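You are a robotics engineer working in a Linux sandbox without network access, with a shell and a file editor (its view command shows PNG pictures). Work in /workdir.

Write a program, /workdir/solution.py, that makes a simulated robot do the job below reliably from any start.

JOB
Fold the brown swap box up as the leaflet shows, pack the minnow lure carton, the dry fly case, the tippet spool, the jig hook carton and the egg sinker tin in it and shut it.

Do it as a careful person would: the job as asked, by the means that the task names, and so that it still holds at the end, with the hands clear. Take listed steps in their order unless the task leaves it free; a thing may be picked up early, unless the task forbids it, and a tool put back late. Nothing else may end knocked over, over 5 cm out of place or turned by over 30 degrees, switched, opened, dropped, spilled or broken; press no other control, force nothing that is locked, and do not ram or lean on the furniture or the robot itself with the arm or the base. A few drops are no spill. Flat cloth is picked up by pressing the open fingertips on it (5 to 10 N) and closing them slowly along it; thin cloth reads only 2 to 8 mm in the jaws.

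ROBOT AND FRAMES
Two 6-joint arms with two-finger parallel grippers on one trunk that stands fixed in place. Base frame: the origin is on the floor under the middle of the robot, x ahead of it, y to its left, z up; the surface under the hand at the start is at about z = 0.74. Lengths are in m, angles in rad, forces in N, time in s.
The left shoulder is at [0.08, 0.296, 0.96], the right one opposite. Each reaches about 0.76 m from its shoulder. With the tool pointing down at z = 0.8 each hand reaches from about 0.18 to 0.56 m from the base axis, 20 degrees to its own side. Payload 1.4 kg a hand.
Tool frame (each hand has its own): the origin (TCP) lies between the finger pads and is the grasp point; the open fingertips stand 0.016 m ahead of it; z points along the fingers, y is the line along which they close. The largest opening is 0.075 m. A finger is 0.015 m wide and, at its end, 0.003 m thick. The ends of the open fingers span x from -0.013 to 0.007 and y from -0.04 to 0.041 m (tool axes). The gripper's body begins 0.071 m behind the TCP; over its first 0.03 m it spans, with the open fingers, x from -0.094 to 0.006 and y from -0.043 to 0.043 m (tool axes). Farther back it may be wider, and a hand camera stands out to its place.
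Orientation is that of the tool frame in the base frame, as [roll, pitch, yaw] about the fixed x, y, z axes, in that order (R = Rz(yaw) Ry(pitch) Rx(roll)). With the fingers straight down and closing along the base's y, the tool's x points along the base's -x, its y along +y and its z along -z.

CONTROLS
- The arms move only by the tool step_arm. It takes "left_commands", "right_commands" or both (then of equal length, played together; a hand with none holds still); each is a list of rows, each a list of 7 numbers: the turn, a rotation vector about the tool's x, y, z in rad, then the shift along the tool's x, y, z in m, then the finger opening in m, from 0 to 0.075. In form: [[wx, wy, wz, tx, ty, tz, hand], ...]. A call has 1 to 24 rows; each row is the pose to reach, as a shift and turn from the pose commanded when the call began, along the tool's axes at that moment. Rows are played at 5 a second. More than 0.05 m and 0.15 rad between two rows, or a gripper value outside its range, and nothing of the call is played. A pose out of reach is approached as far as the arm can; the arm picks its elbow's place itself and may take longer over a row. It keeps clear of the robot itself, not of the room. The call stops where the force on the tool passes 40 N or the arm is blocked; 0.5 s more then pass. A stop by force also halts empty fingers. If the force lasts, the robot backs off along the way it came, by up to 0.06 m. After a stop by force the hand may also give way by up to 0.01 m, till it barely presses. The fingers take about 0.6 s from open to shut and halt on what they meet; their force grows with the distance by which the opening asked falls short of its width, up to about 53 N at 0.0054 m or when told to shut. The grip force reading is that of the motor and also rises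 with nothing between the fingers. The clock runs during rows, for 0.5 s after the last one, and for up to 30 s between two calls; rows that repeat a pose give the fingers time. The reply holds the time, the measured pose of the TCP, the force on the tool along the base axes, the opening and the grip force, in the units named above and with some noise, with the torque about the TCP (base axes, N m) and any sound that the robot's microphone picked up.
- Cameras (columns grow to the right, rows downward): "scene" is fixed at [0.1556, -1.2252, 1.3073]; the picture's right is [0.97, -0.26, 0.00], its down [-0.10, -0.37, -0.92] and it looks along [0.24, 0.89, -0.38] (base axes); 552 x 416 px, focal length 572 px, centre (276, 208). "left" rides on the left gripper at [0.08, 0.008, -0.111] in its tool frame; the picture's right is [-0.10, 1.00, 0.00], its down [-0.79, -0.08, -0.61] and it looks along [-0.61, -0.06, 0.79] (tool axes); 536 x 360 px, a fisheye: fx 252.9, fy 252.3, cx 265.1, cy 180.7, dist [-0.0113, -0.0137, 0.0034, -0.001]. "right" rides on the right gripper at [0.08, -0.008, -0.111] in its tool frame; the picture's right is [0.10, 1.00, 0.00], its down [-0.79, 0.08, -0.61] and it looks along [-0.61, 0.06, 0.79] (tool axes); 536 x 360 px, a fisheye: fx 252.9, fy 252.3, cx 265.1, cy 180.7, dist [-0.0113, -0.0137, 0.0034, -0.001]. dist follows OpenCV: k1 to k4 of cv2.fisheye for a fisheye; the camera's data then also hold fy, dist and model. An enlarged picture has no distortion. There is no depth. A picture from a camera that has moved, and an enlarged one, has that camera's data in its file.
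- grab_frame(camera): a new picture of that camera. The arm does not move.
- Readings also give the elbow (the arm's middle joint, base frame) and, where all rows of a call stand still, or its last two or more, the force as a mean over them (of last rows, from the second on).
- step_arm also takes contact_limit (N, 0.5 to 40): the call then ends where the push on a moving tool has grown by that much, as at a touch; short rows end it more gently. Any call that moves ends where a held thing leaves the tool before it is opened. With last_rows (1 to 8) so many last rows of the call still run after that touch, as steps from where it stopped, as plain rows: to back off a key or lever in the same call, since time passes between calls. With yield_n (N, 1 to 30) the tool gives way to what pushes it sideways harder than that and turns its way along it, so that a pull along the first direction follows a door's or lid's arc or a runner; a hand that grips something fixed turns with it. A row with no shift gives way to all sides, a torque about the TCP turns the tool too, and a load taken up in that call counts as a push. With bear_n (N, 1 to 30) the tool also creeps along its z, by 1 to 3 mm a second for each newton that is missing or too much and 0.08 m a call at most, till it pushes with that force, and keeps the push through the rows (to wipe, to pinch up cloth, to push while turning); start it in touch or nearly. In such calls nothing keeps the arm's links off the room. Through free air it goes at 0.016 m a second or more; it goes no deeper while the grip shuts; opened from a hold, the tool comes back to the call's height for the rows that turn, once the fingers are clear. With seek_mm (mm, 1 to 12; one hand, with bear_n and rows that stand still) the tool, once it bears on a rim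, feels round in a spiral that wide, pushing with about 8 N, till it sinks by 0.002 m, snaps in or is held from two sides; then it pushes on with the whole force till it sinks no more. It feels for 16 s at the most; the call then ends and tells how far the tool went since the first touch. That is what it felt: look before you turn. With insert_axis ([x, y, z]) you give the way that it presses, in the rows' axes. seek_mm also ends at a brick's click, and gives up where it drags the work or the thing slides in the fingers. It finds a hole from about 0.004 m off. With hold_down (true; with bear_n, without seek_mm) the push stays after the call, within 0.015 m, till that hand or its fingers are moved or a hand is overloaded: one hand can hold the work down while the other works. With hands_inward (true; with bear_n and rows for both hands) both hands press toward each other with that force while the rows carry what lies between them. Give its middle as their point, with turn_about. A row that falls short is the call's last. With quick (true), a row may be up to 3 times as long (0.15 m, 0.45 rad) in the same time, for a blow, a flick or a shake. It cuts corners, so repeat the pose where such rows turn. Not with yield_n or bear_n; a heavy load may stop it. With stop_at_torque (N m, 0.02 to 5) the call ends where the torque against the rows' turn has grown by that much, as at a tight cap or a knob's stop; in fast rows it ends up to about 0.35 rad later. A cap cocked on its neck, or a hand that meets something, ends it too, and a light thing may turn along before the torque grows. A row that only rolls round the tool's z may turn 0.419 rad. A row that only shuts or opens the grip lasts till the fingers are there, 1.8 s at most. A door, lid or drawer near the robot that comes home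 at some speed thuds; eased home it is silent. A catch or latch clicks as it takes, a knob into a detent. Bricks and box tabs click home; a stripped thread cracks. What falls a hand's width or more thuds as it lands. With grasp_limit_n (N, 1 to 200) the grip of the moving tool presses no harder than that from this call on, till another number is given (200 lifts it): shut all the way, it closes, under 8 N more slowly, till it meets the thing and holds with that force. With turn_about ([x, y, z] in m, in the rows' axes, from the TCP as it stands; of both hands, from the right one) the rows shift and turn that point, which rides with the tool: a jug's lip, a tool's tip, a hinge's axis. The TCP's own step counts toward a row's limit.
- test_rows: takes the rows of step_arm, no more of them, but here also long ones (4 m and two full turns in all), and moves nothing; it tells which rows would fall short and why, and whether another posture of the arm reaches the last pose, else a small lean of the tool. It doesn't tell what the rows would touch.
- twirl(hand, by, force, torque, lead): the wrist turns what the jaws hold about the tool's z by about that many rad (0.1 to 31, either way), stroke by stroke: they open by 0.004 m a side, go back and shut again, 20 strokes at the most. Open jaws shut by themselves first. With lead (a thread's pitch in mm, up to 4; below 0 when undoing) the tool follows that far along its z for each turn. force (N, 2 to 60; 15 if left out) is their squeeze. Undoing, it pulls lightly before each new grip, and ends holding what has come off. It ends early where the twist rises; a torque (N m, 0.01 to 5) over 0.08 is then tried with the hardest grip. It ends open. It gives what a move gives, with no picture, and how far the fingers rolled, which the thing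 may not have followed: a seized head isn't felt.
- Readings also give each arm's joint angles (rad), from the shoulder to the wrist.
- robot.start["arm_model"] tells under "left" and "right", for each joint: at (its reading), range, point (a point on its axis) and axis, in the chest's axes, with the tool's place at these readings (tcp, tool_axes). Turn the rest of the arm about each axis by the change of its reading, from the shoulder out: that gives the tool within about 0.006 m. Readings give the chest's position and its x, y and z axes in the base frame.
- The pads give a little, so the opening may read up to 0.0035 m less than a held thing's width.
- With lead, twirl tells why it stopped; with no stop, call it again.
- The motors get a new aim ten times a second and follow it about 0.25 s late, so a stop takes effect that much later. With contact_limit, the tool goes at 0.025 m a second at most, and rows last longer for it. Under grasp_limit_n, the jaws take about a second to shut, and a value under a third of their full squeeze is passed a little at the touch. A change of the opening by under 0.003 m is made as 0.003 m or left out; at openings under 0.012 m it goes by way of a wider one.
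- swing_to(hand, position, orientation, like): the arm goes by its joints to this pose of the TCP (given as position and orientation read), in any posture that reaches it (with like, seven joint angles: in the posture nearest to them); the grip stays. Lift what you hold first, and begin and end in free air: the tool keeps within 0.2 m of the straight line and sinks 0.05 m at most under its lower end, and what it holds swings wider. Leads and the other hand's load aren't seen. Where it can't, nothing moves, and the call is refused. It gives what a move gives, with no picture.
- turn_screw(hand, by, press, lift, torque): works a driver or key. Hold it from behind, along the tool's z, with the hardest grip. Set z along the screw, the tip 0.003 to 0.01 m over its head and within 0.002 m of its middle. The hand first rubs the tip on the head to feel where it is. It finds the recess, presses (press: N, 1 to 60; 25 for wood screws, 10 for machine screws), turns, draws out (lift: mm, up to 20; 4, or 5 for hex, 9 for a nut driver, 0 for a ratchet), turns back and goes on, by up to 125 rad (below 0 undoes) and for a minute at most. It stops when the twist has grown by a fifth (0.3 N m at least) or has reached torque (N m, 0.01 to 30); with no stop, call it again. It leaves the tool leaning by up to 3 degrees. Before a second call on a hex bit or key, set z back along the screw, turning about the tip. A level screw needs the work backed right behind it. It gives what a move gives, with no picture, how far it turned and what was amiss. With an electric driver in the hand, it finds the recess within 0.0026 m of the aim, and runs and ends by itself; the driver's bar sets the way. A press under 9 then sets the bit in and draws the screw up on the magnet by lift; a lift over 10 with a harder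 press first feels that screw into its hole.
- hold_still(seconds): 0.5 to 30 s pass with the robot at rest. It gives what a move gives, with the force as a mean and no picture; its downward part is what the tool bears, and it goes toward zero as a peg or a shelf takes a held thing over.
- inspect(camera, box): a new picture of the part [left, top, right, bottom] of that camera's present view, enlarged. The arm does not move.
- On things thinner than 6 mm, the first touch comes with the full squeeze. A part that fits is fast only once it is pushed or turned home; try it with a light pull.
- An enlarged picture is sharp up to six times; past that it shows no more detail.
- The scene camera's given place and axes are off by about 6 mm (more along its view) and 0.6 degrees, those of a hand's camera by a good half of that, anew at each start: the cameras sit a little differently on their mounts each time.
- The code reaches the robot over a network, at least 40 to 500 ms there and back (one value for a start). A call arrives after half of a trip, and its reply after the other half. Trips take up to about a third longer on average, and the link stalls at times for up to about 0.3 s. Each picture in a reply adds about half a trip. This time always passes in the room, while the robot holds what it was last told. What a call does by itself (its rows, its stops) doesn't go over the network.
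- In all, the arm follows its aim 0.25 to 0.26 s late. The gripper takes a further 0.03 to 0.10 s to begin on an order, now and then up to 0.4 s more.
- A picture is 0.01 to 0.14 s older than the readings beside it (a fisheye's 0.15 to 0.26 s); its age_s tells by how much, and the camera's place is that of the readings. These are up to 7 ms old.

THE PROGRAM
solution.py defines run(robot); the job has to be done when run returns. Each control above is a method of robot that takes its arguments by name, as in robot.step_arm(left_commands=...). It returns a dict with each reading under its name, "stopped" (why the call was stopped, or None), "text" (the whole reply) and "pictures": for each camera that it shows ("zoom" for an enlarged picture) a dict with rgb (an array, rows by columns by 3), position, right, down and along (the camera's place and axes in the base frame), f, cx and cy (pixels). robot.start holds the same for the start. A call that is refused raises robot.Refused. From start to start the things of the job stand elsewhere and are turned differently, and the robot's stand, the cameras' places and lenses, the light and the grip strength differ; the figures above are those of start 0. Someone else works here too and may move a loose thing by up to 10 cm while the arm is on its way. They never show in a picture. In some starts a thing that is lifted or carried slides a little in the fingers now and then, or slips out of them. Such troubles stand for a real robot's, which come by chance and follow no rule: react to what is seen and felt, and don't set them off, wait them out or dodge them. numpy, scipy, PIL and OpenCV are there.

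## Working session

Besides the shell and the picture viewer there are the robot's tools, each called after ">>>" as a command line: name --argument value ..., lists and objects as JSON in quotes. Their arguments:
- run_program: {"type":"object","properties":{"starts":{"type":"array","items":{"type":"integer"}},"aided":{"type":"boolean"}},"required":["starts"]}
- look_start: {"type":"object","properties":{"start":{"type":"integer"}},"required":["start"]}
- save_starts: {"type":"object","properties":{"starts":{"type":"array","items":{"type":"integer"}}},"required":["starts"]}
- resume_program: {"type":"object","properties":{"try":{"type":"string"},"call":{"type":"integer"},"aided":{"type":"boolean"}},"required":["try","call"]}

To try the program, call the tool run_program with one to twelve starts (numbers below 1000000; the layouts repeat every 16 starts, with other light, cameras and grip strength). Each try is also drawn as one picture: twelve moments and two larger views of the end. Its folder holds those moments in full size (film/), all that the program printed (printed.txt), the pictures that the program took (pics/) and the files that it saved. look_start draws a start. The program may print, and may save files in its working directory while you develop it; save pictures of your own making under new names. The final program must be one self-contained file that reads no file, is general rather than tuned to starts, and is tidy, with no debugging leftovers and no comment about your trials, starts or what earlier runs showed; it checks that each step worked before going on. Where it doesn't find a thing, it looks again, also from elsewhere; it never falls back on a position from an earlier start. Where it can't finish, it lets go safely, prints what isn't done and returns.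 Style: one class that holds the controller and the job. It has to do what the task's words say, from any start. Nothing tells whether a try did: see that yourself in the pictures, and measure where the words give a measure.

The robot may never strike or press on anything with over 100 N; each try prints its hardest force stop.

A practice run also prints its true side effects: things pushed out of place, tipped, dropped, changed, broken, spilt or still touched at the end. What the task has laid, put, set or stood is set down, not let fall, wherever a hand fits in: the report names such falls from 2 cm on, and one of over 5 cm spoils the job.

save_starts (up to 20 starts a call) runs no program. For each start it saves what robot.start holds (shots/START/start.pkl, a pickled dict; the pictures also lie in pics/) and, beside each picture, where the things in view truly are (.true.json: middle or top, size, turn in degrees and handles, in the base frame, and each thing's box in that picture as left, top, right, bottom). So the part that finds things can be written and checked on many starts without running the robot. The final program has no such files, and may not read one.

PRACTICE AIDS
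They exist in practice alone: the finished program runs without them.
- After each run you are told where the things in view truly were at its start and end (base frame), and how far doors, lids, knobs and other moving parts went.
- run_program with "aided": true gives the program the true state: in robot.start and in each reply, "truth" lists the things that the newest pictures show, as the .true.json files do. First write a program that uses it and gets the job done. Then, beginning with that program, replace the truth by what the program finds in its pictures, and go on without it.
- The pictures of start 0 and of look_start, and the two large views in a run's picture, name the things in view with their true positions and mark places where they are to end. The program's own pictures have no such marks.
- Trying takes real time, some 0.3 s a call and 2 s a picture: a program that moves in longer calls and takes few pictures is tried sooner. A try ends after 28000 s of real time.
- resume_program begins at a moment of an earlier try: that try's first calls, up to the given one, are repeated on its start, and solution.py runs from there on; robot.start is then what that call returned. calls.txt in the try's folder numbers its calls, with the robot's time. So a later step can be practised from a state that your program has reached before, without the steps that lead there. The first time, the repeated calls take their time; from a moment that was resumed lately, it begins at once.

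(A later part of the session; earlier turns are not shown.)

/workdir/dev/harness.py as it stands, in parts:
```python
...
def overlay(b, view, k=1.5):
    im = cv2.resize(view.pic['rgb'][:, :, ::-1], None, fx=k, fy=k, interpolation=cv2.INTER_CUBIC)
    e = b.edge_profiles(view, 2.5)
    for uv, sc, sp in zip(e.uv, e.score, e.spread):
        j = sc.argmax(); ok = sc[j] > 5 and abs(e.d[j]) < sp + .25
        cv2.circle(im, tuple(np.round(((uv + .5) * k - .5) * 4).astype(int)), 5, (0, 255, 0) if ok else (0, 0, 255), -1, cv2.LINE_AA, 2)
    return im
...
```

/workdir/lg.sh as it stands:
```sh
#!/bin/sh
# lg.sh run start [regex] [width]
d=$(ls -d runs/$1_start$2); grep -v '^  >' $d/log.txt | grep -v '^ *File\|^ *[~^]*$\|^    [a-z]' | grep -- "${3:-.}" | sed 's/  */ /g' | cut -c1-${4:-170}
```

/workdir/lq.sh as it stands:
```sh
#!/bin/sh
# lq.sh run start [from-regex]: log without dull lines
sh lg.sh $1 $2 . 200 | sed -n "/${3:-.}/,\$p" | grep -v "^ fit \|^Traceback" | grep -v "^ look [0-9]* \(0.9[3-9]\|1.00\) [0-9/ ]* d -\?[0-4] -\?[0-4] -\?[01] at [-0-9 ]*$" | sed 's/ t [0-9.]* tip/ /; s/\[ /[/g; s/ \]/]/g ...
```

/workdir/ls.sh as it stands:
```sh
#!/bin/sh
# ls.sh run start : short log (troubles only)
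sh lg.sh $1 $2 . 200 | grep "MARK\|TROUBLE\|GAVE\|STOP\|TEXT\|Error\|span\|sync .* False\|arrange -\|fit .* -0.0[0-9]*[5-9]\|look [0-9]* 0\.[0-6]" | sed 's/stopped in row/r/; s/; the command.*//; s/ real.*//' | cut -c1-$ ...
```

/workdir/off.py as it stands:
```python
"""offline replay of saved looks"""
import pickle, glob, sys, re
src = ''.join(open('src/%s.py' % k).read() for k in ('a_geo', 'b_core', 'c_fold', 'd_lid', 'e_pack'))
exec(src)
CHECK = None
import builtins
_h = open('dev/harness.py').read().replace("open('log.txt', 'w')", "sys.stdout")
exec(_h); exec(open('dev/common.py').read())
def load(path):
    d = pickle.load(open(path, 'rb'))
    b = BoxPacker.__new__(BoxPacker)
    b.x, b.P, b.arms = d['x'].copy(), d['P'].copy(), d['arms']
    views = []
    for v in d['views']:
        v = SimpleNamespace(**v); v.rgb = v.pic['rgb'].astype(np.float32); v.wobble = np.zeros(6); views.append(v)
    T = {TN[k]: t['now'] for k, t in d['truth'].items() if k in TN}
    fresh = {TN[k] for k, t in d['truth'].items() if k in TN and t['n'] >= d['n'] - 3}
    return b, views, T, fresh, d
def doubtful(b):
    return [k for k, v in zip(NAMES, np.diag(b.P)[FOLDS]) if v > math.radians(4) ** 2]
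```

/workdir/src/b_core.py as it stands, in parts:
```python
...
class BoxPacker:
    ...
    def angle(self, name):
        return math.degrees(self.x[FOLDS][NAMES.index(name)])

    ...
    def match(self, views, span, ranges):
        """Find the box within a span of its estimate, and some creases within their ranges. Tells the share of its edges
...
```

```bash
cd /workdir; for s in 14 8 23 2 0 1; do echo "== $s"; sh ls.sh 055 $s | cut -c1-200 | head -40; done
```

```text
== 14
find 1 | 
# 231 STOP r 7 (left hand): the arm was blocked (hand on something outside)
fold_sides 266 | fold_ears 394 | 
 remark arrange -0.008 [ 0.373 -0.209 -10. ]
 remark fit left -0.005
# 444 STOP r 1 (left hand): the held thing left the tool
# 448 STOP r 3 (left hand): the held thing left the tool
# 452 STOP r 3 (left hand): the held thing left the tool
# 461 TEXT ['heard: click, click']
fold_front 480 | fold_back 551 | fold_wings 606 | 
 remark arrange -0.012 [ 0.36 -0.216 -20. ]
 remark arrange -0.007 [ 0.36 -0.216 -20. ]
 look 0616 0.61 199/386 331/489 d 4 4 -0 at 364 -212 -20 
 look 0638 0.52 184/352 d 0 0 0 at 364 -212 -20 back 45/37
 look 0638 0.49 98/221 span 110 d 0 0 0 at 364 -212 -20 back 45/37
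 look 0639 0.56 lead 6 d 0 0 0 at 364 -212 -20 back 45/37 lid 26/?
 look 0639 0.55 lead 6 span 110 d 0 0 0 at 364 -212 -20 back 45/37 lid 26/?
 look 0640 0.58 lead 57 d -5 -5 0 at 359 -217 -20 back 49/37 lid 23/?
 remark fit left -0.005
 look 0665 0.48 193/398 d 0 0 0 at 359 -217 -20 back 49/37
 look 0665 0.55 159/394 span 110 d 0 0 0 at 359 -217 -20 back 49/37
pack 764 | shut 827 | 
== 8
find 1 | fold_sides 266 | fold_ears 365 | 
# 419 TEXT ['heard: click, click']
fold_front 438 | fold_back 496 | 
 look 0507 0.65 136/209 d -1 1 0 at 409 -178 -50 
fold_wings 549 | 
 remark arrange -0.003 [ 0.377 -0.188 -10. ]
 look 0559 0.54 154/333 276/456 d 0 0 0 at 377 -188 -10 
 look 0559 0.83 359/417 321/399 span 110 d 3 -3 0 at 379 -191 -10 
pack 750 | 
 look 0796 0.62 lead 70 d 1 7 -0 at 379 -193 -10 back 72/72 lid 61/60
 look 0807 0.69 280/316 309/532 d 3 -3 -0 at 378 -193 -9 
shut 855 | 
== 23
find 1 | fold_sides 237 | fold_ears 366 | 
 look 0391 0.67 lead 61 d 4 2 1 at 399 -245 -0 front 43/44
# 414 STOP r 2 (left hand): the held thing left the tool
# 423 TEXT ['heard: click, click']
fold_front 442 | fold_back 505 | fold_wings 557 | 
 remark arrange -0.007 [ 0.385 -0.186 -10. ]
 remark arrange -0.005 [ 0.385 -0.186 -10. ]
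 look 0567 0.59 206/397 333/514 d 5 -2 -0 at 390 -188 -10 back 48/39
 look 0595 0.48 192/398 d 0 0 0 at 390 -188 -10 back 48/39
 look 0595 0.47 123/379 span 110 d 0 0 0 at 390 -188 -10 back 48/39
 remark fit left -0.008
 remark fit left -0.006
# 651 TEXT ["left hand out of reach, approached as far as the arm can: row 1 (row 1: the arm would meet the robot's body; short by
# 653 TEXT ["left hand out of reach, approached as far as the arm can: row 1 (row 1: the arm would meet the robot's body; short by
# 716 TEXT ["left hand out of reach, approached as far as the arm can: row 15 (row 15: the arm would meet the robot's body; short 
# 718 TEXT ["left hand out of reach, approached as far as the arm can: row 1 (row 1: the arm would meet the robot's body; short by
# 720 TEXT ["left hand out of reach, approached as far as the arm can: row 1 (row 1: the arm would meet the robot's body; short by
# 722 TEXT ["left hand out of reach, approached as far as the arm can: row 1 (row 1: the arm would meet the robot's body; short by
 remark TROUBLE the left hand finds no free way to [0.203 0.154 0.82 ]
 remark arrange -0.007 [ 0.391 -0.189 -10.167]
 remark fit left -0.005
 remark fit left -0.005
pack 814 | 
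 look 0847 0.60 184/386 313/448 d 1 2 1 at 408 -211 -18 
shut 893 | 
== 2
find 1 | fold_sides 255 | fold_ears 378 | 
# 427 STOP r 2 (left hand): the held thing left the tool
# 442 TEXT ['heard: click, click']
fold_front 461 | fold_back 518 | fold_wings 577 | 
 look 0586 0.57 192/341 262/449 d 0 0 0 at 410 -105 -1 back 47/39
 look 0586 0.84 319/371 364/443 span 110 d 0 0 0 at 410 -105 -1 
pack 734 | shut 801 | 
== 0
find 1 | fold_sides 285 | fold_ears 354 | 
# 402 STOP r 2 (left hand): the held thing left the tool
# 406 STOP r 7 (left hand): the force on the tool passed its limit at 40 N (the readings
# 407 STOP stopped (left hand): the held thing left the tool
# 407 TEXT ['stopped (left hand): the held thing left the tool
 remark sync left False
# 414 TEXT ['heard: click, click']
fold_front 435 | fold_back 496 | 
 look 0535 0.69 179/261 d 6 4 -2 at 416 -92 -2 
fold_wings 547 | 
 look 0556 0.62 167/322 322/468 d 0 2 -0 at 411 -96 -1 back 50/40
 look 0586 0.48 166/347 d 0 0 0 at 411 -96 -1 back 50/40
 look 0586 0.48 95/358 span 110 d 0 0 0 at 411 -96 -1 back 50/40
pack 709 | shut 768 | 
== 1
find 1 | fold_sides 265 | fold_ears 391 | 
 look 0418 0.55 lead 34 d 0 0 0 at 394 -243 -0 front -0/44
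 look 0418 0.55 lead 9 span 110 d 0 0 0 at 394 -243 -0 front -0/44
 look 0422 0.35 lead 12 d 0 0 0 at 394 -243 -0 front -0/83
 look 0422 0.35 lead 14 span 110 d 0 0 0 at 394 -243 -0 front -0/83
 look 0426 0.51 lead 72 d 0 0 0 at 394 -243 -0 front -0/63
 look 0426 0.51 lead 76 span 110 d 0 0 0 at 394 -243 -0 front -0/63
 remark TROUBLE the box is not to be made out
 look 0458 0.56 lead 33 d 0 0 0 at 390 -241 -1 front -0/46
 look 0458 0.56 lead 41 span 110 d 0 0 0 at 390 -241 -1 front -0/46
 look 0462 0.35 lead 22 d 0 0 0 at 390 -241 -1 front -0/84
 look 0462 0.35 lead 25 span 110 d 0 0 0 at 390 -241 -1 front -0/84
 look 0466 0.45 lead 44 d 0 0 0 at 390 -241 -1 front -0/65
 look 0466 0.44 lead 42 span 110 d 0 0 0 at 390 -241 -1 front -0/65
 remark TROUBLE the box is not to be made out
 look 0490 0.41 72/277 172/317 d 0 0 0 at 391 -240 -0 front -0/46
 look 0490 0.42 66/255 56/284 span 110 d 0 0 0 at 391 -240 -0 front -0/46
 look 0494 0.41 lead 31 d 0 0 0 at 391 -240 -0 front -0/83
 look 0494 0.35 lead 21 span 110 d 0 0 0 at 391 -240 -0 front -0/83
 look 0498 0.48 lead 26 d 0 0 0 at 391 -240 -0 front -0/64
 look 0498 0.48 lead 18 span 110 d 0 0 0 at 391 -240 -0 front -0/64
 remark TROUBLE the box is not to be made out
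GAVE UP
```

```bash
cd /workdir && sed -n 420,781p src/b_core.py
```

```text
        return self.view("scene", self.robot.inspect(camera="scene", box=box)["pictures"]["zoom"])

    def view(self, camera, pic):
        """A picture with all that is needed to place its camera."""
        view = SimpleNamespace(camera=camera, pic=pic, rgb=pic["rgb"].astype(np.float32), wobble=np.zeros(6))
        view.hidden = np.zeros(pic["rgb"].shape[:2], np.uint8)
        balls = [self.balls(hand) for hand in HANDS if hand != camera] + [shoulder_balls(arm) for arm in self.arms.values()]
        view.balls, view.radii = (np.concatenate(part) for part in zip(*balls))
        if camera in HANDS:
            arm = self.arms[camera]
            view.q, view.gap, view.terms = arm.q, arm.gap, error_terms(arm, arm.q, self.slack(camera))
            p, R = self.mount(camera)
            for part in finger_parts(arm.gap):
                dense = (part[:, None, None] + (part[None, :, None] - part[:, None, None]) * vec(0, .33, .66)[:, None]).reshape(-1, 3)
                cv2.fillConvexPoly(view.hidden, cv2.convexHull(project(pic, (dense - p) @ R).astype(np.int32)), 1)
            margin = 9 if self.P[ARM[camera].mount, ARM[camera].mount][4, 4] < 0.001 ** 2 else 25
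            view.hidden = cv2.dilate(view.hidden, np.ones((margin, margin), np.uint8))
            rows, columns = np.indices(view.hidden.shape)
            view.hidden[np.hypot(columns - pic["cx"], rows - pic["cy"]) > 250] = 1
        view.hidden[:3], view.hidden[-3:], view.hidden[:, :3], view.hidden[:, -3:] = 1, 1, 1, 1
        return view

    def mount(self, hand):
        p, R = camera_mount(hand)
        error = self.x[ARM[hand].mount]
        return p + error[3:], rot(error[:3]) @ R

    def camera(self, view):
        """Place and axes of a picture's camera, and how its turn and shift depend on the state and the wobble."""
        J = np.zeros((6, STATES + 6))
        if view.camera == "scene":
            pic = view.pic
            J[:, SCENE] = np.eye(6)
            axes = squared(np.c_[pic["right"], pic["down"], pic["along"]])
            return vec(*pic["position"]) + self.x[SCENE][3:], rot(self.x[SCENE][:3]) @ axes, J
        part = ARM[view.camera]
        p, R, points, axes = forward(self.arms[view.camera], view.q + view.terms @ self.x[part.joints])
        offset, turn = self.mount(view.camera)
        eye = p + R @ offset
        J[:, part.joints] = np.r_[axes.T, np.cross(axes, eye - points).T] @ view.terms
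        J[3:, part.foot] = np.eye(3)
        J[:, part.mount] = np.kron(np.eye(2), R)
        J[:, STATES:] = np.eye(6)
        return eye + self.x[part.foot] + view.wobble[3:], rot(view.wobble[:3]) @ R @ turn, J

    def unhidden(self, view, uv):
        height, width = view.hidden.shape
        return view.hidden[np.clip(uv[..., 1], 0, height - 1).astype(int), np.clip(uv[..., 0], 0, width - 1).astype(int)] == 0

    def normals(self, pic, Q, tangent, outward):
        """Pixels of edge points, the edges' outward normals there, and the pixels gained along them per metre."""
        uv = project(pic, Q)
        slopes = np.stack([(project(pic, Q + 1e-5 * e) - uv) / 1e-5 for e in np.eye(3)], -1)
        along = unit(np.einsum("nij,nj->ni", slopes, tangent))
        n = np.c_[along[:, 1], -along[:, 0]]
        gain = np.einsum("ni,nij->nj", n, slopes)
        side = np.where((gain * outward).sum(1) < 0, -1.0, 1.0)[:, None]
        return uv, n * side, gain * side

    def steepest(self, image, uv, n, reach, blur):
        """Where an image falls most steeply along normals, and how steeply."""
        d = np.arange(-math.ceil(reach) - 3, math.ceil(reach) + 3.01, 0.5)
        fall = -2 * ndimage.gaussian_filter1d(sample(image, uv[:, None] + n[:, None] * d[:, None]), 2 * blur, axis=1, order=1)
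        k = np.where(np.abs(d) <= reach + 0.25, fall, -1e9).argmax(1)
        a, b, c = (fall[np.arange(len(k)), k + i] for i in (-1, 0, 1))
        peak = (b >= a) & (b >= c)
        return d[k] + 0.25 * np.clip((a - c) / np.minimum(a - 2 * b + c, -1e-9), -1, 1), np.where(peak, b, 0)

    def fit(self, view, measure, schedule, place=None):
        """Update the state from one picture; measure(view, reach) gives Jacobian, residuals and their spread.
        The search may begin with the box at another place."""
        prior = np.r_[self.x, np.zeros(6)]
        if place is not None:
            self.x[[0, 1, 5]] = place
        information = np.zeros((STATES + 6,) * 2)
        information[:STATES, :STATES] = np.linalg.inv(self.P)
        information[STATES:, STATES:] = np.diag(1 / vec(.002, .002, .002, .0005, .0005, .0005) ** 2)
        for reach in schedule:
            J, r, spread = measure(view, reach)
            state, step = np.r_[self.x, view.wobble], np.zeros(STATES + 6)
            for _ in range(6):
                w = 1 / (spread ** 2 + (r - J @ step) ** 2 * (spread / max(0.5, reach / 4)) ** 2)
                H = information + J.T @ (J * w[:, None])
                step = np.linalg.solve(H, J.T @ (w * r) + information @ (prior - state))
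            self.x, view.wobble = (state + step)[:STATES], (state + step)[STATES:]
        self.P = np.linalg.inv(H)[:STATES, :STATES]
        return r - J @ step

    def finger_edges(self, view, reach):
        p, R = self.mount(view.camera)
        points, tangents, outward = finger_outline(view.gap)
        uv, n, gain = self.normals(view.pic, (points - p) @ R, tangents @ R, outward @ R)
        offset, strength = self.steepest(-view.rgb[..., 0], uv, n, reach, max(0.75, reach / 8))
        J = np.zeros((len(uv), STATES + 6))
        gain = gain @ R.T
        J[:, ARM[view.camera].mount] = np.c_[np.cross(gain, points - p), -gain]
        good = strength > 12 / max(1, reach / 6)
        return J[good], offset[good], np.full(good.sum(), 1.0)

    def placed_panels(self):
        """Turn and shift of every panel from the flat blank to the base frame."""
        origin, turn = self.box_frame()
        frames = panel_frames(self.x[FOLDS]).values()
        return np.array([turn @ R for R, _ in frames]), np.array([origin + turn @ t for _, t in frames])

    def card_points(self):
        turns, shifts = self.placed_panels()
        return np.einsum("nij,nj->ni", turns[FACES.panel], FACES.point) + shifts[FACES.panel]

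    def in_sight(self, view, eye, points):
        """Which points the arms and their platform don't hide."""
        way = points - eye
        crossings = (PLATFORM[:, None] - eye) / np.where(way == 0, 1e-9, way)
        enters, leaves = crossings.min(0).max(1), crossings.max(0).min(1)
        far = np.linalg.norm(way, axis=1)
        along = (way / far[:, None]) @ (view.balls - eye).T
        aside = ((view.balls - eye) ** 2).sum(1) - along ** 2
        covered = (aside < (view.radii + 0.004) ** 2) & (along > 0) & (along < far[:, None] + view.radii)
        return ~covered.any(1) & ((enters > leaves) | (leaves < 0) | (enters > 1))

    def edge_profiles(self, view, reach, panels=None):
        """For the edges of the faces that a camera sees: how much each place across them looks like that edge."""
        eye, axes, twist = self.camera(view)
        turns, shifts = self.placed_panels()
        bend = self.x[FOLDS][RIM.crease]
        pick = (RIM.crease == 0) | (np.abs(bend) > 0.7)
        if panels is not None:
            pick &= panels[RIM.panel]
        panel, cut, bend = RIM.panel[pick], RIM.crease[pick] == 0, bend[pick]
        middle = np.einsum("nij,nj->ni", turns[panel], RIM.point[pick]) + shifts[panel]
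        outward = np.einsum("nij,nj->ni", turns[panel], RIM.outward[pick])
        facing = (unit(eye - middle) * turns[panel, :, 2]).sum(1)
        normal = turns[panel, :, 2] * np.sign(facing)[:, None]
        mitre = -CARD / 2 * np.tan(bend / 2) * np.where(facing > 0, 1, -0.4)
        points = middle + CARD / 2 * normal + mitre[:, None] * outward
        uv, n, gain = self.normals(view.pic, (points - eye) @ axes, np.cross(outward, normal) @ axes, outward @ axes)
        keep = (np.abs(facing) > np.where(cut, 0.04, 0.12)) & self.unhidden(view, uv) & self.in_sight(view, eye, points)
        keep[keep] = cast(turns, shifts, eye, (points - 0.002 * outward)[keep]).min(0) > 1 - 0.0015 / np.linalg.norm(points[keep] - eye, axis=1)
        panel, cut, points, outward, normal, uv, n, gain = (a[keep] for a in (panel, cut, points, outward, normal, uv, n, gain))
        gain = gain @ axes.T
        width = np.where(cut, -CARD * (gain * normal).sum(1), 0)
        behind = cast(turns, shifts, eye, points + 0.006 * outward - CARD * normal * (width > 0)[:, None]).min(0)
        on_table = cut & np.isinf(behind) & (points[:, 2] < self.x[2] + 0.007) & (normal[:, 2] > 0.9)
        margin = 4 + math.ceil(max(width.max(initial=0), 0))
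        d = np.arange(-math.ceil(reach) - 4, math.ceil(reach) + margin + 0.01, 0.5)
        side = np.c_[n[:, 1], -n[:, 0]] * np.clip(0.002 * np.linalg.norm(gain, axis=1), 1, 4)[:, None]
        colour = sum(sample(view.rgb, (uv + k * side)[:, None] + n[:, None] * d[:, None]) for k in (-1, -.5, 0, .5, 1)) / 5 \
            if len(uv) else np.zeros((0, len(d), 3))
        slope = 2 * ndimage.gaussian_filter1d(colour, 2 * max(0.65, reach / 8), axis=1, order=1)
        fall, steep = -slope[..., 0], np.linalg.norm(slope, axis=2) / 1.6
        inside = np.roll(colour, 4, 1)
        brown = np.clip(((inside[..., 0] - inside[..., 1:].max(2)) / (inside.sum(2) + 30) + 0.02) / 0.03, 0.1, 1)
        later = np.minimum(np.arange(len(d)) + np.round(2 * np.maximum(width, 0)).astype(int)[:, None], len(d) - 1)
        second = np.where(np.isinf(behind)[:, None], 0.4 * np.take_along_axis(steep, later, 1), -np.take_along_axis(fall, later, 1))
        score = brown * np.where(on_table[:, None], fall, np.where(width[:, None] > 1.2, fall + second, steep))
        J = np.c_[np.cross(gain, points - eye), -gain] @ twist
        J[:, BOX] = np.c_[gain, np.cross(points - self.x[:3], gain)]
        pivots = np.einsum("pij,pj->pi", turns, [p.pivot for p in PANELS.values()]) + shifts
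        hinges = np.einsum("pij,pj->pi", turns, [p.axis for p in PANELS.values()])
        J[:, FOLDS] = ANCESTRY[panel] * np.einsum("npi,ni->np", np.cross(hinges, points[:, None] - pivots), gain)
        spread = np.where(on_table, 0.8, np.hypot(1.2, 0.0012 * np.linalg.norm(gain, axis=1)) * np.where(cut, 1, 1.5))
        use = ~(cut & (np.abs(behind - 1) < 0.04) & (normal[:, 2] > 0.9) & (points[:, 2] < self.x[2] + 0.007))
        return SimpleNamespace(d=d, score=np.where(np.abs(d) <= reach + 0.75, score, 0)[use], J=J[use], spread=spread[use],
                               uv=uv[use], n=n[use], points=points[use], outline=np.isinf(behind)[use])

    def box_edges(self, view, reach, panels):
        edges = view.edges = self.edge_profiles(view, reach, panels)
        k = np.where(np.abs(edges.d) <= reach + 0.25, edges.score, -1e9).argmax(1)
        a, b, c = (edges.score[np.arange(len(k)), k + i] for i in (-1, 0, 1))
        offset = edges.d[k] + 0.25 * np.clip((a - c) / np.minimum(a - 2 * b + c, -1e-9), -1, 1)
        view.good = good = (b >= a) & (b >= c) & (b > 5 / max(1, reach / 6))
        return edges.J[good], offset[good], edges.spread[good]

    def top_view(self, view, xs, ys, z):
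        """A picture laid onto a level plane, and which of it is seen."""
        eye, axes, _ = self.camera(view)
        grid = np.stack([*np.meshgrid(xs, ys, indexing="ij"), np.full((len(xs), len(ys)), z)], -1)
        uv = project(view.pic, (grid - eye) @ axes)
        return sample(view.rgb, uv), self.unhidden(view, uv)

    def find_blank(self, views):
        """Rough place of the flat blank: where its shape best covers card colour and leaves other colours around."""
        cell = 0.005
        xs, ys = np.arange(-0.1, 1.1, cell), np.arange(-1.0, 0.8, cell)
        evidence = np.zeros((len(xs), len(ys)), np.float32)
        for view in views:
            top, seen = self.top_view(view, xs, ys, TABLE + CARD)
            red, green, blue = np.moveaxis(top, 2, 0)
            warm = np.clip((red - blue) / (top.sum(2) + 30), -0.1, 0.1) + 2 * np.clip((red - green) / (top.sum(2) + 30), -0.1, 0)
            warm += 0.05 * np.log(red + 20)
            evidence += seen * np.clip((warm - np.median(warm[seen])) / 0.08, -1.5, 1)
        best = (-np.inf,)
        for yaw in range(-30, 31, 3):
            shape = np.zeros((141, 141), np.uint8)
            for panel in PANELS.values():
                cv2.fillPoly(shape, [np.round((panel.outline @ rz(yaw)[:2, :2].T)[:, ::-1] / cell + 70).astype(np.int32)], 1)
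            rim = cv2.dilate(shape, np.ones((9, 9), np.uint8)) - shape
            inside = shape - 0.7 * cv2.erode(shape, np.ones((11, 11), np.uint8))
            score = cv2.matchTemplate(evidence, (inside / inside.sum() - rim / rim.sum()).astype(np.float32), cv2.TM_CCORR)
            i, j = np.unravel_index(score.argmax(), score.shape)
            best = max(best, (score[i, j], xs[i + 70], ys[j + 70], yaw))
        self.x[[0, 1, 5]] = best[1], best[2], math.radians(best[3])
        return best[0]

    def likely_places(self, views, span, panels=None):
        """Places of the box, up to a span from the estimate, at which its outline best parts card colour from others."""
        shifts, turns = np.arange(-span, span + 0.001, 0.004), np.arange(-250 * min(span, 0.12), 250 * min(span, 0.12) + 1, 2)
        grid = np.stack([*np.meshgrid(shifts, shifts, indexing="ij"), np.zeros((len(shifts),) * 2)], -1).reshape(-1, 1, 3)
        score, origin = np.zeros((len(turns), len(grid))), self.x[:3]
        for view in views:
            edges, (eye, axes, _) = self.edge_profiles(view, 1, panels), self.camera(view)
            points, n = edges.points[edges.outline][::2], edges.n[edges.outline][::2]
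            if len(points) > 5:
                width = 0.003 * view.pic["f"] / np.linalg.norm(points - eye, axis=1)[:, None]
                smooth = cv2.GaussianBlur(view.rgb, (0, 0), 0.5 * width.mean())
                warmth = smooth @ np.float32([1.5, -1, -0.5]) / (smooth.sum(2) + 30)
                for k, turn in enumerate(turns):
                    uv = project(view.pic, ((points - origin) @ rz(turn).T + origin - eye + grid) @ axes)
                    contrast = sample(warmth, uv - width * n) - sample(warmth, uv + width * n)
                    score[k] += (np.clip(contrast / 0.12, -1, 1) * self.unhidden(view, uv)).sum(1)
        score = (score - 100 * np.linalg.norm(grid[:, 0], axis=1) - 0.2 * np.abs(turns)[:, None]).reshape(len(turns), len(shifts), -1)
        peaks = np.argwhere(score == ndimage.maximum_filter(score, 5))
        peaks = sorted(peaks, key=lambda peak: -score[tuple(peak)])[:3]
        return [self.x[[0, 1, 5]] + (shifts[i], shifts[j], math.radians(turns[k])) for k, i, j in peaks]

    def likely_angles(self, views, ranges):
        """Angles of some creases, within their ranges, at which the box's edges agree best with the pictures."""
        k, step = [FOLDS.start + NAMES.index(name) for name in ranges], 0.04 * len(ranges)
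        grid = np.stack(np.meshgrid(*[np.arange(math.radians(low), math.radians(high) + step / 2, step)
                                      for low, _, high in ranges.values()], indexing="ij"), -1)
        score = np.zeros(grid.shape[:-1])
        for cell in np.ndindex(score.shape):
            self.x[k] = grid[cell]
            for view in views:
                edges = self.edge_profiles(view, 5 * len(k))
                play = np.minimum(1.5 + np.abs(edges.J[:, k]).max(1) * step / 2, 5 * len(k))
                peaks = edges.score * (edges.score == ndimage.maximum_filter1d(edges.score, 9))
                strength = np.where(np.abs(edges.d) <= play[:, None], peaks, 0).max(1, initial=0)
                score[cell] += (np.clip(strength * len(k) / 10 - 0.2, 0, 1) - 0.35 - 0.02 * play).sum()
        peaks = sorted(map(tuple, np.argwhere(score == ndimage.maximum_filter(score, 3))), key=lambda cell: -score[cell])
        return [np.degrees(grid[cell]) for cell in peaks[:2 * len(k) + 1]]

    def fit_box(self, view, least=0.5, place=None, panels=None):
        """Fit the box in a picture; keep the result only if enough of its edges agree. Tells how many did, of how many."""
        x, P = self.x.copy(), self.P.copy()
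        J = self.edge_profiles(view, 1, panels).J[:, :STATES]
        if len(J) < 30:
            return vec(0, 0)
        doubt = np.sqrt(np.einsum("ni,ij,nj->n", J, P, J)).mean() if place is None else 2
        residuals = self.fit(view, lambda view, reach: self.box_edges(view, reach, panels),
                             [r for r in (24, 14, 8) if r < 4 * doubt + 5] + [4, 2.5, 2.5], place)
        count = vec((np.abs(residuals) < view.edges.spread[view.good]).sum(), len(view.good))
        if count[0] < least * count[1]:
            self.x, self.P = x, P
        return count

    def match(self, views, span, ranges):
        """Find the box within a span of its estimate, and some creases within their ranges. Tells the share of its edges
        that agree, and by how many edges these angles beat quite different ones."""
        def attempt(place, angles, panels=None):
            self.x, self.P, count = x.copy(), P.copy(), vec(0, 0)
            self.x[[0, 1, 5]] = place
            for name, angle in zip(ranges, angles):
                self.expect(name, angle, 2)
            for view in views:
                view.wobble = np.zeros(6)
                self.loosen(0.002, 1)
                count += self.fit_box(view, 0.5 if panels is None else 0.3, panels=panels)
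            angles = vec(*map(self.angle, ranges))
            return SimpleNamespace(x=self.x, P=self.P, angles=angles, share=count[0] / max(count[1], 60),
                                   score=count[0] - 0.5 * count[1] - min(4, np.abs(angles - usual).sum() / 4))

        x, P, usual, tries = self.x.copy(), self.P.copy(), [angle for _, angle, _ in ranges.values()], []
        sure = ~ANCESTRY[:, [NAMES.index(name) for name in ranges]].any(1)
        for place in self.likely_places(views, span, sure):
            options = [usual]
            if ranges:
                place = attempt(place, usual, sure).x[[0, 1, 5]]
                options += self.likely_angles(views, ranges)
            tries += [attempt(place, angles) for angles in options]
            best = max(tries, key=lambda one: one.score)
            if best.share > 0.8:
                break
        self.x, self.P = (best.x, best.P) if best.share > AGREEING else (x, P)
        return best.share, best.score - max((one.score for one in tries if np.abs(one.angles - best.angles).sum() > 10), default=-np.inf)

    def look(self, *hands, **ranges):
        """Bring the estimate up to date from the scene camera and some hands' cameras; for one or two creases that have
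        changed, give the least, the usual and the greatest angle. Where that isn't clear, search wider, then from elsewhere."""
        self.loosen(0.004, 2)
        self.last_ranges = ranges or self.last_ranges
        for attempt in range(3):
            views = [self.zoom(self.world((0, -0.05, 0.04)), 0.26 + 0.05 * attempt)] + [self.shoot(hand) for hand in hands]
            share, lead = self.match(views, 0.016, ranges)
            if share <= AGREEING:
                self.loosen(0.02, 8)
                share, lead = self.match(views, 0.11, ranges)
            if share > AGREEING and (lead > 6 or attempt or not hands):
                return
            spot = self.crease(min(ranges)).point if share > AGREEING else self.world((0, 0.06 * attempt - 0.03, 0))
            ranges = self.last_ranges
            for hand in hands:
                self.oversee(hand, spot, 0.12)
        raise Failed("the box is not to be made out")

    def oversee(self, hand, point, least, turn=0, tilt=0, sway=0):
        """Go to the nearest pose in free air, from some distance on, in which a hand's camera has a point between
        the open fingers. Tells whether there is one."""
        room, (x, y, _) = self.surroundings(hand), point - self.arms[hand].points[0]
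        for distance in least + np.arange(0, 0.13, 0.02):
            steep = max(tilt, np.clip((math.hypot(x, y) + 0.5 * distance - 0.48) / 0.0045, 0, 50))
            R = rz(math.degrees(math.atan2(y, x))) @ ry(-steep) @ rx(sway) @ rz(turn) @ DOWN
            q, reach = self.solve(hand, point - distance * R[:, 2], R)
            if reach > 0.03 and room(q, OPEN) > 0.03:
                try:
                    self.swing(hand, pose(point - distance * R[:, 2], R, OPEN))
                    return True
                except Failed:
                    pass
        return False

    def calibrate(self, hand):
        """Learn an arm's errors from pictures of the blank in several postures."""
        def agrees(place=None):
            agree, count = self.fit_box(view, 0.7, place)
            return agree >= max(30, 0.7 * count)

        if hand in self.calibrated:
            return
        self.withdraw(OTHER[hand])
        mount, agreed, side = ARM[hand].mount, 0, np.sign(PARK[hand][1])
        for x, y, distance, turn, tilt, sway in (
                (-.02, 0, .13, 0, 0, 0), (-.02, -.02, .08, 60, 20, 25), (0, .03, .08, 95, 10, -25), (.06, .03, .13, 0, 40, 0),
                (0, .01, .06, -50, 20, -30), (-.03, .05, .1, -90, 0, 20), (-.03, .03, .04, 0, 10, 0), (.02, .07, .07, -60, 0, 0),
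                (.02, .07, .07, 60, 0, 0), (.04, .05, .1, 20, 0, -20), (.04, .05, .1, -20, 0, 20)):
            if agreed < 7 and self.oversee(hand, self.world((x, side * y, 0)), distance, turn, tilt, sway):
                view = self.shoot(hand)
                self.fit(view, self.finger_edges, [14, 8, 4, 2, 2] if self.P[mount, mount][4, 4] > 0.001 ** 2 else [2, 2])
                if agrees():
                    agreed += 1
                else:
                    self.look()
                    agreed += any(map(agrees, [None] + self.likely_places([view], 0.04)))
        if agreed < 3:
            raise Failed("the %s hand's camera does not make out the blank" % hand)
        self.calibrated.add(hand)

    def find(self):
        """Find the flat blank, first in the pictures at hand, then from above."""
        views = [self.view(camera, self.robot.start["pictures"][camera]) for camera in ("scene", "right")]
        x, P = self.x.copy(), self.P.copy()
        for spot in ((0.42, -0.2), (0.42, -0.35), (0.42, -0.05)):
            for rough in (views, views[:1], views[1:]):
                self.x, self.P = x.copy(), P.copy()
                self.find_blank(rough)
                self.home = self.x[:3].copy()
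                counts = sum(self.fit_box(view, 0.7) for view in views[::-1])
                if counts[0] > 0.8 * max(counts[1], 150):
                    self.home = self.x[:3].copy()
                    return
            self.move("right", pose(vec(*spot, 0.95), lean(0, 20), OPEN))
            views = [self.view("scene", self.robot.grab_frame(camera="scene")["pictures"]["scene"]), self.shoot("right")]
```

```bash
cd /workdir && cat t19.py; sh lq.sh 055 1 fold_front | head -30 | cut -c1-220; ls runs/055_start1 | grep "_04[0-2]"
```

```text
from off import *
import time
from multiprocessing import Pool
def one(f):
    b, views, T, fresh, d = load(f)
    D = doubtful(b)
    R = {}
    if not D or len(D) > 4: return
    k = D[0]
    if k.startswith('side'): R = {k: (0, 20, 35) if b.angle(k) < 40 else (10, 85, 92)}
    elif 'ear' in k and b.angle(k) > 60: R = {k: (-20, 85, 93)}
    elif k == 'front' and len(D) == 1: R = {k: (0, 44, 60)}
    elif k == 'front': R = dict(front=(10, 55, 92), inner=(-50, 65, 130))
    elif k == 'back': R = dict(back=(0, 45, 60), lid=(-5, 13, 40))
    else: return
    for n in T:
        if n not in R and (n in D or abs(b.angle(n) - T[n]) > 5): b.expect(n, -6 if 'ear' in n and T[n] < 10 else T[n], 4 if n in D else 1)
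    if 'inner' in R: b.expect('top', 52, 1); T['inner'] += T['top'] - 52
    t = time.time(); r = b.match(views, .016, R)
    bad = [k for k in R if abs(b.angle(k) - T[k]) > 3]
    if bad or r[1] < 10 or r[0] < .8 or len(R) > 1: return ' '.join([f[5:-7].replace('start',''), '%.2f %.0f' % r, '%.1fs' % (time.time() - t)] + ['%s %.0f/%.0f' % (k, b.angle(k), T[k]) for k in R])
    return ''
cv2.setNumThreads(1)
with Pool(2) as p: out = [o for o in p.map(one, sorted(glob.glob('runs/05[12]*/m_*_16.pkl'))) if o is not None]
print('\n'.join(filter(None, out))); print(len(out))
===== fold_front
 look 0399 0.80 342/411 221/291 d 2 -0 0 at 395 -244 0 
 look 0409 0.89 247/264 266/313 d -1 1 -0 at 394 -243 -0 
# 412 under left  [3. 156. 18.7] miss [3.1 7.2 -2.7] [1.1 0.1 0.8] F [-2.5 4.2 1.1] gap 0.0 grip 37.1
# 414 upright left  [-0.3 83.5 48.8] miss [-0.2 4.3 -2.8] [0.7 0.4 0.3] F [-8.2 11.4 1.4] gap 0.0 grip 36.9
 look 0418 0.55 lead 34 d 0 0 0 at 394 -243 -0 front -0/44
 look 0418 0.55 lead 9 span 110 d 0 0 0 at 394 -243 -0 front -0/44
 look 0422 0.35 lead 12 d 0 0 0 at 394 -243 -0 front -0/83
 look 0422 0.35 lead 14 span 110 d 0 0 0 at 394 -243 -0 front -0/83
 look 0426 0.51 lead 72 d 0 0 0 at 394 -243 -0 front -0/63
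 look 0426 0.51 lead 76 span 110 d 0 0 0 at 394 -243 -0 front -0/63
 remark TROUBLE the box is not to be made out
 look 0433 0.83 373/450 d 0 2 -0 at 394 -241 -0 front -0/44
 look 0440 0.81 330/403 218/271 d 0 0 0 at 394 -241 -0 front -0/44
 look 0449 0.78 219/266 228/306 d -4 -0 -1 at 390 -241 -1 front -0/43
# 452 under left  [-0.9 149.4 21.1] miss [-0.9 0.7 -0.2] [-0. 0.1 -0.2] F [-3.8 3.4 2.1] gap 0.0 grip 37.3
# 454 upright left  [2.2 83.4 53.9] miss [2.3 4.2 2.3] [-0.2 0.2 0.4] F [-4.9 9.4 1.3] gap 0.0 grip 37.4
 look 0458 0.56 lead 33 d 0 0 0 at 390 -241 -1 front -0/46
 look 0458 0.56 lead 41 span 110 d 0 0 0 at 390 -241 -1 front -0/46
 look 0462 0.35 lead 22 d 0 0 0 at 390 -241 -1 front -0/84
 look 0462 0.35 lead 25 span 110 d 0 0 0 at 390 -241 -1 front -0/84
 look 0466 0.45 lead 44 d 0 0 0 at 390 -241 -1 front -0/65
 look 0466 0.44 lead 42 span 110 d 0 0 0 at 390 -241 -1 front -0/65
 remark TROUBLE the box is not to be made out
 look 0473 0.86 389/450 d 2 2 1 at 392 -240 -0 front -0/46
 look 0480 0.84 352/405 211/269 d -0 0 0 at 391 -240 -0 front -0/46
 look 0490 0.41 72/277 172/317 d 0 0 0 at 391 -240 -0 front -0/46
 look 0490 0.42 66/255 56/284 span 110 d 0 0 0 at 391 -240 -0 front -0/46
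 look 0494 0.41 lead 31 d 0 0 0 at 391 -240 -0 front -0/83
 look 0494 0.35 lead 21 span 110 d 0 0 0 at 391 -240 -0 front -0/83
m_0409_16.pkl
m_0418_110.pkl
m_0418_16.pkl
m_0422_110.pkl
m_0422_16.pkl
m_0426_110.pkl
m_0426_16.pkl
o_0409_left.jpg
o_0409_scene.jpg
o_0418_left.jpg
o_0418_scene.jpg
o_0422_left.jpg
o_0422_scene.jpg
o_0426_left.jpg
o_0426_scene.jpg
```

```bash
cd /workdir && cat > t27.py <<'E'
"""t27.py RUN/START/NNNN ... : overlay of the best match regardless of threshold"""
from off import *
import off
off.AGREEING = 0
ims=[]
for tag in sys.argv[1:]:
    b, views, T, fresh, d = load(glob.glob('runs/%s_start%s/m_%s_16.pkl' % tuple(tag.split('/')))[0])
    cs=[]
    fb=b.fit_box
    def f(view,least=.5,place=None,panels=None):
        c=fb(view,0,place,panels); cs.append(c); return c
    b.fit_box=f
    r=b.match(views,.016,d['ranges']); bx=d['truth'].get('brown swap box')
    print(tag,np.round(r,2),[tuple(c) for c in cs[-2:]],(b.x[:3]*1e3).round(),np.degrees(b.x[3:6]).round(1),bx and (bx['centre'],bx['yaw'],bx['tilt']),' '.join('%s %.0f/%.0f'%(k,b.angle(k),T[k]) for k in T if abs(b.angle(k)-T[k])>2.5 or k in d['ranges']))
    ims+=[cv2.resize(overlay(b,v),(800,560)) for v in views]
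while len(ims)%2: ims.append(0*ims[0])
cv2.imwrite('v/a.jpg',np.vstack([np.hstack(ims[i:i+2]) for i in range(0,len(ims),2)]))
E
python3 t27.py 055/1/0418
```

```text
055/1/0418 [ 0.54 34.97] [(np.float64(84.0), np.float64(271.0)), (np.float64(180.0), np.float64(278.0))] [ 393. -240.  740.] [ 0.   0.  -0.6] ([0.397, -0.233, 0.745], -180.0, 2) front 44/44
```

View /workdir/v/a.jpg

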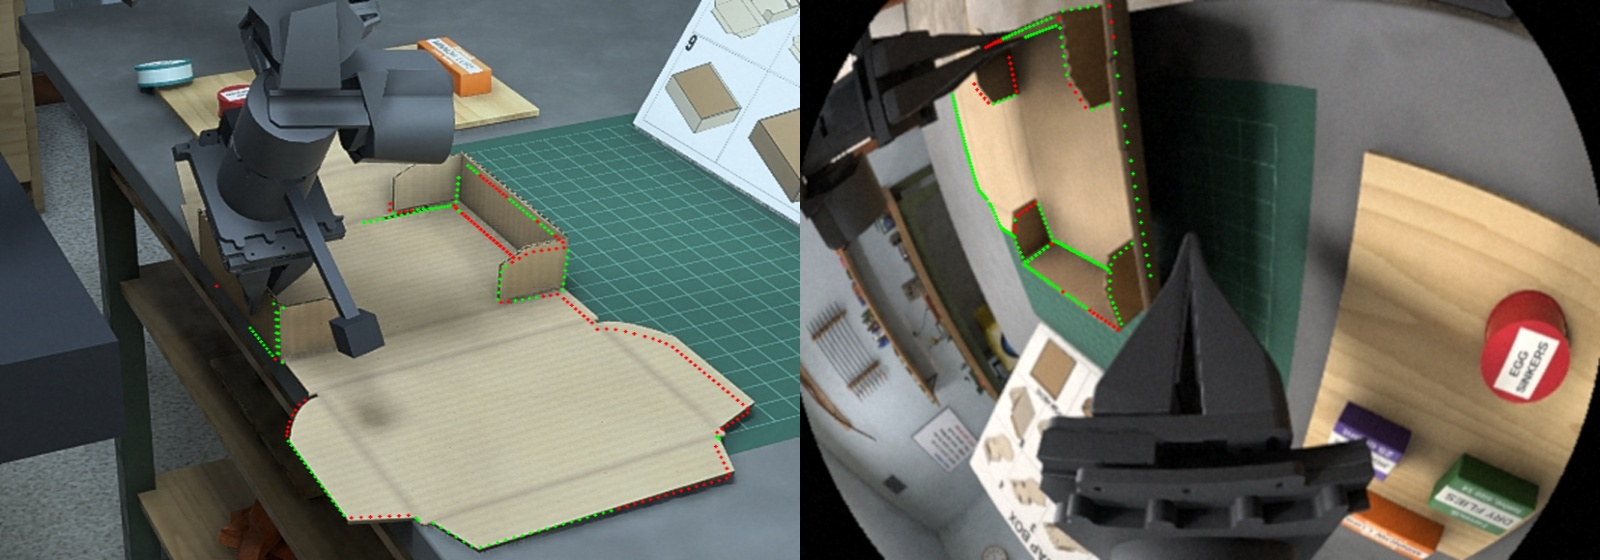

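```bash
cd /workdir && sh lq.sh 055 23 "= pack" | grep -v "spot\|^ *[a-z]* back" | cut -c1-260 | sed -n 1,75p; sed -n 190,329p src/c_fold.py | grep -n "calibrate\|drag" 
```

```text
===== pack
 remark arrange -0.007 [0.385 -0.186 -10.]
 remark arrange -0.005 [0.385 -0.186 -10.]
 look 0567 0.59 206/397 333/514 d 5 -2 -0 at 390 -188 -10 back 48/39
# 591 astride left  [15.3 266.9 9.9] miss [-0.4 -0.2 -0.3] [-0.1 0.2 0.4] F [5.2 -2.8 -3.6] gap 0.0578 grip 0.1
# 592 grasp left  [16.1 267.1 11.1] miss [0.4 -0.2 0.9] [0.3 -0.3 0.] F [2.2 -0.2 -0.9] gap 0.0302 grip 0.1
 look 0595 0.48 192/398 d 0 0 0 at 390 -188 -10 back 48/39
 look 0595 0.47 123/379 span 110 d 0 0 0 at 390 -188 -10 back 48/39
 look 0596 0.87 lead 26 d -1 4 1 at 389 -185 -10 back 33/39 lid 27/?
# 602 laid left  [64.4 4.2 12.2] miss [1.4 -0.1 10.3] [-0.1 -0.7 0.2] F [-2.1 2.4 6.1] gap 0.0294 grip 10.8
# 625 astride left  [-66.6 295.3 10.4] miss [0.3 -0.1 -0.5] [0.2 0.2 0.1] F [-3.4 1. 1.6] gap 0.072 grip 0.1
# 626 grasp left  [-69. 295.2 10.6] miss [-2.1 0.1 -0.3] [-0.1 0.1 -0.] F [1.2 -1.3 -0.9] gap 0.0445 grip 0.1
 look 0629 0.86 365/426 d 1 -2 -0 at 390 -187 -10 
 remark fit left -0.004
# 635 laid left  [6.4 20.4 6.2] miss [-3.8 -0.9 4.2] [0.1 0. -0.4] F [-2.9 4. 4.3] gap 0.0437 grip 9.9
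 remark fit left -0.008
 remark fit left -0.006
# 651 TEXT ["left hand out of reach, approached as far as the arm can: row 1 (row 1: the arm would meet the robot's body; short by 0.012 m and 0.035 rad)"]
 remark sync left True
# 653 TEXT ["left hand out of reach, approached as far as the arm can: row 1 (row 1: the arm would meet the robot's body; short by 0.01 m and 0.017 rad)"]
 remark sync left True
# 656 astride left  [-241.3 304.1 78.9] miss [1.1 0.2 -0.7] [0.2 0.3 0.] F [-1. -0.3 -0.7] gap 0.0748 grip 0.1
# 656 grasp left  [-241.3 304.1 78.9] miss [1.1 0.2 -0.7] [0.2 0.3 0.] F [-1. -0.3 -0.7] gap 0.0748 grip 0.1
# 673 astride left  [-63. 204.4 10.3] miss [0.3 1.2 -0.1] [0. 0.1 0.4] F [-0.9 -1.3 -3.9] gap 0.0657 grip 0.1
# 674 grasp left  [-62.1 203.3 11.9] miss [1.1 -0.1 1.5] [0.3 -0.3 -0.1] F [0.1 0.5 -0.8] gap 0.0384 grip 3.8
 look 0677 0.81 349/430 d -0 0 0 at 390 -186 -10 
# 683 laid left  [-55.5 26.2 7.8] miss [-2.6 -0.3 5.8] [0.2 0.2 0.1] F [-0.6 1. 3.8] gap 0.0376 grip 11.0
 remark fit left 0.0
 remark fit left 0.0
# 698 astride left  [-124.6 156.3 12.6] miss [-0.2 -0.4 -0.6] [-0.3 -0.1 -0.3] F [-1.3 -0.6 -2.5] gap 0.0695 grip 0.1
# 699 grasp left  [-124.1 156.4 14.2] miss [0.4 -0.4 1.1] [0.3 -0.1 0.3] F [2.4 0.3 -0.6] gap 0.0418 grip 1.5
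 look 0702 0.83 335/403 d -0 0 0 at 390 -186 -10 
# 709 laid left  [-47.8 -43.9 10.] miss [-1.1 -1.7 8.] [-0.7 0.1 -0.3] F [-0.2 -0.1 4.] gap 0.0414 grip 10.3
 remark fit left -0.01
# 716 TEXT ["left hand out of reach, approached as far as the arm can: row 15 (row 15: the arm would meet the robot's body; short by 0.003 m and 0.017 rad)"]
 remark sync left True
# 718 TEXT ["left hand out of reach, approached as far as the arm can: row 1 (row 1: the arm would meet the robot's body; short by 0.005 m and 0.035 rad)"]
 remark sync left True
# 720 TEXT ["left hand out of reach, approached as far as the arm can: row 1 (row 1: the arm would meet the robot's body; short by 0.004 m and 0.017 rad)"]
 remark sync left True
# 722 TEXT ["left hand out of reach, approached as far as the arm can: row 1 (row 1: the arm would meet the robot's body; short by 0.005 m and 0.017 rad)"]
 remark sync left True
 remark TROUBLE the left hand finds no free way to [0.203 0.154 0.82]
 look 0725 0.81 396/486 d 2 2 -0 at 392 -184 -10 
 look 0729 0.73 391/484 295/450 d -1 -5 -0 at 391 -189 -10 
 remark arrange -0.007 [0.391 -0.189 -10.167]
 remark arrange 0.007 [0.385 -0.136 0.]
 look 0740 0.82 376/468 365/434 d 0 -2 -0 at 385 -138 -0 
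 remark fit left -0.003
 remark fit left -0.003
# 758 astride left  [-181. 291.1 26.] miss [0.1 -0.5 -0.4] [-0.1 -0. -0.2] F [2. -1.2 2.3] gap 0.0748 grip 0.1
# 758 grasp left  [-181. 291.1 26.] miss [0.1 -0.5 -0.4] [-0.1 -0. -0.2] F [2. -1.2 2.3] gap 0.0748 grip 0.1
 remark fit left -0.003
 remark fit left -0.003
# 774 astride left  [-183. 293.5 26.3] miss [-1.1 0.3 -0.3] [0.2 0.1 -0.2] F [1.9 -2.1 2.] gap 0.0748 grip 0.0
# 774 grasp left  [-183. 293.5 26.3] miss [-1.1 0.3 -0.3] [0.2 0.1 -0.2] F [1.9 -2.1 2.] gap 0.0748 grip 0.0
 remark fit left -0.005
 remark fit left -0.005
# 788 astride left  [-183.5 293.8 6.3] miss [0.1 -0.3 1.3] [-0.2 0. 0.1] F [0.1 -1.1 2.] gap 0.0748 grip 0.1
# 789 grasp left  [-187.7 296.7 3.3] miss [-4.1 2.7 -1.7] [0.5 0.4 -0.6] F [2. -0.3 0.5] gap 0.0491 grip 11.2
 look 0793 0.85 305/360 d -1 3 0 at 385 -135 0 
# 800 laid left  [6. -41.7 14.1] miss [-1. -1.7 12.1] [-0.8 0.3 -0.1] F [-0.8 1.1 4.3] gap 0.0487 grip 9.8
MARK pack 814 1423.0 real 1702 cpu 84
===== shut
 look 0819 0.86 390/460 361/417 d 0 -2 -0 at 385 -137 -0 
 remark arrange 0.015 [0.41 -0.186 0.]
 look 0831 0.77 429/554 347/460 d 1 5 0 at 411 -181 0 
 remark arrange 0.011 [0.403 -0.217 -20.]
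 look 0842 0.83 363/440 353/423 d 4 3 1 at 407 -213 -19 
 look 0847 0.60 184/386 313/448 d 1 2 1 at 408 -211 -18 
# 851 backed left  [-5.2 76.9 35.7] miss [-6.7 -0.7 -5.2] [1. 0.9 -0.3] F [-0.5 0.9 12.8] gap 0.0126 grip 4.2
# 853 raised right  [-1.9 -67.7 58.4] miss [-2.8 -2.3 -1.6] [-0.3 -0.1 -0.] F [-0.6 -3.4 4.3] gap 0.0699 grip 0.5
# 856 over right  [-2.1 -57. 44.4] miss [-2.9 -2.2 -5.5] [-1.5 0.8 0.] F [0.5 -1.1 -0.5] gap 0.0697 grip 0.1
 look 0862 0.78 lead 157 d -1 -4 -1 at 407 -215 -19 lid 73/72 flap 60/65
# 865 bent left  [-3. 54.4 67.6] miss [-7.3 -11.6 3.5] [-2.2 1. -1.2] F [0.5 13.1 2.2] gap 0.0 grip 39.8
71:        self.drag(*((max(far - 0.03, x0 - 0.11), far) if side == "F" else (0.388, min(0.415, x0 + 0.055))))
74:        self.calibrate("right")
75:        if np.linalg.norm(self.x[:3] - self.home) < 0.03 and "left" not in self.calibrated:
78:            self.drag(self.home[0] - 0.025, self.home[0] + 0.015)
81:        self.calibrate("left")
```

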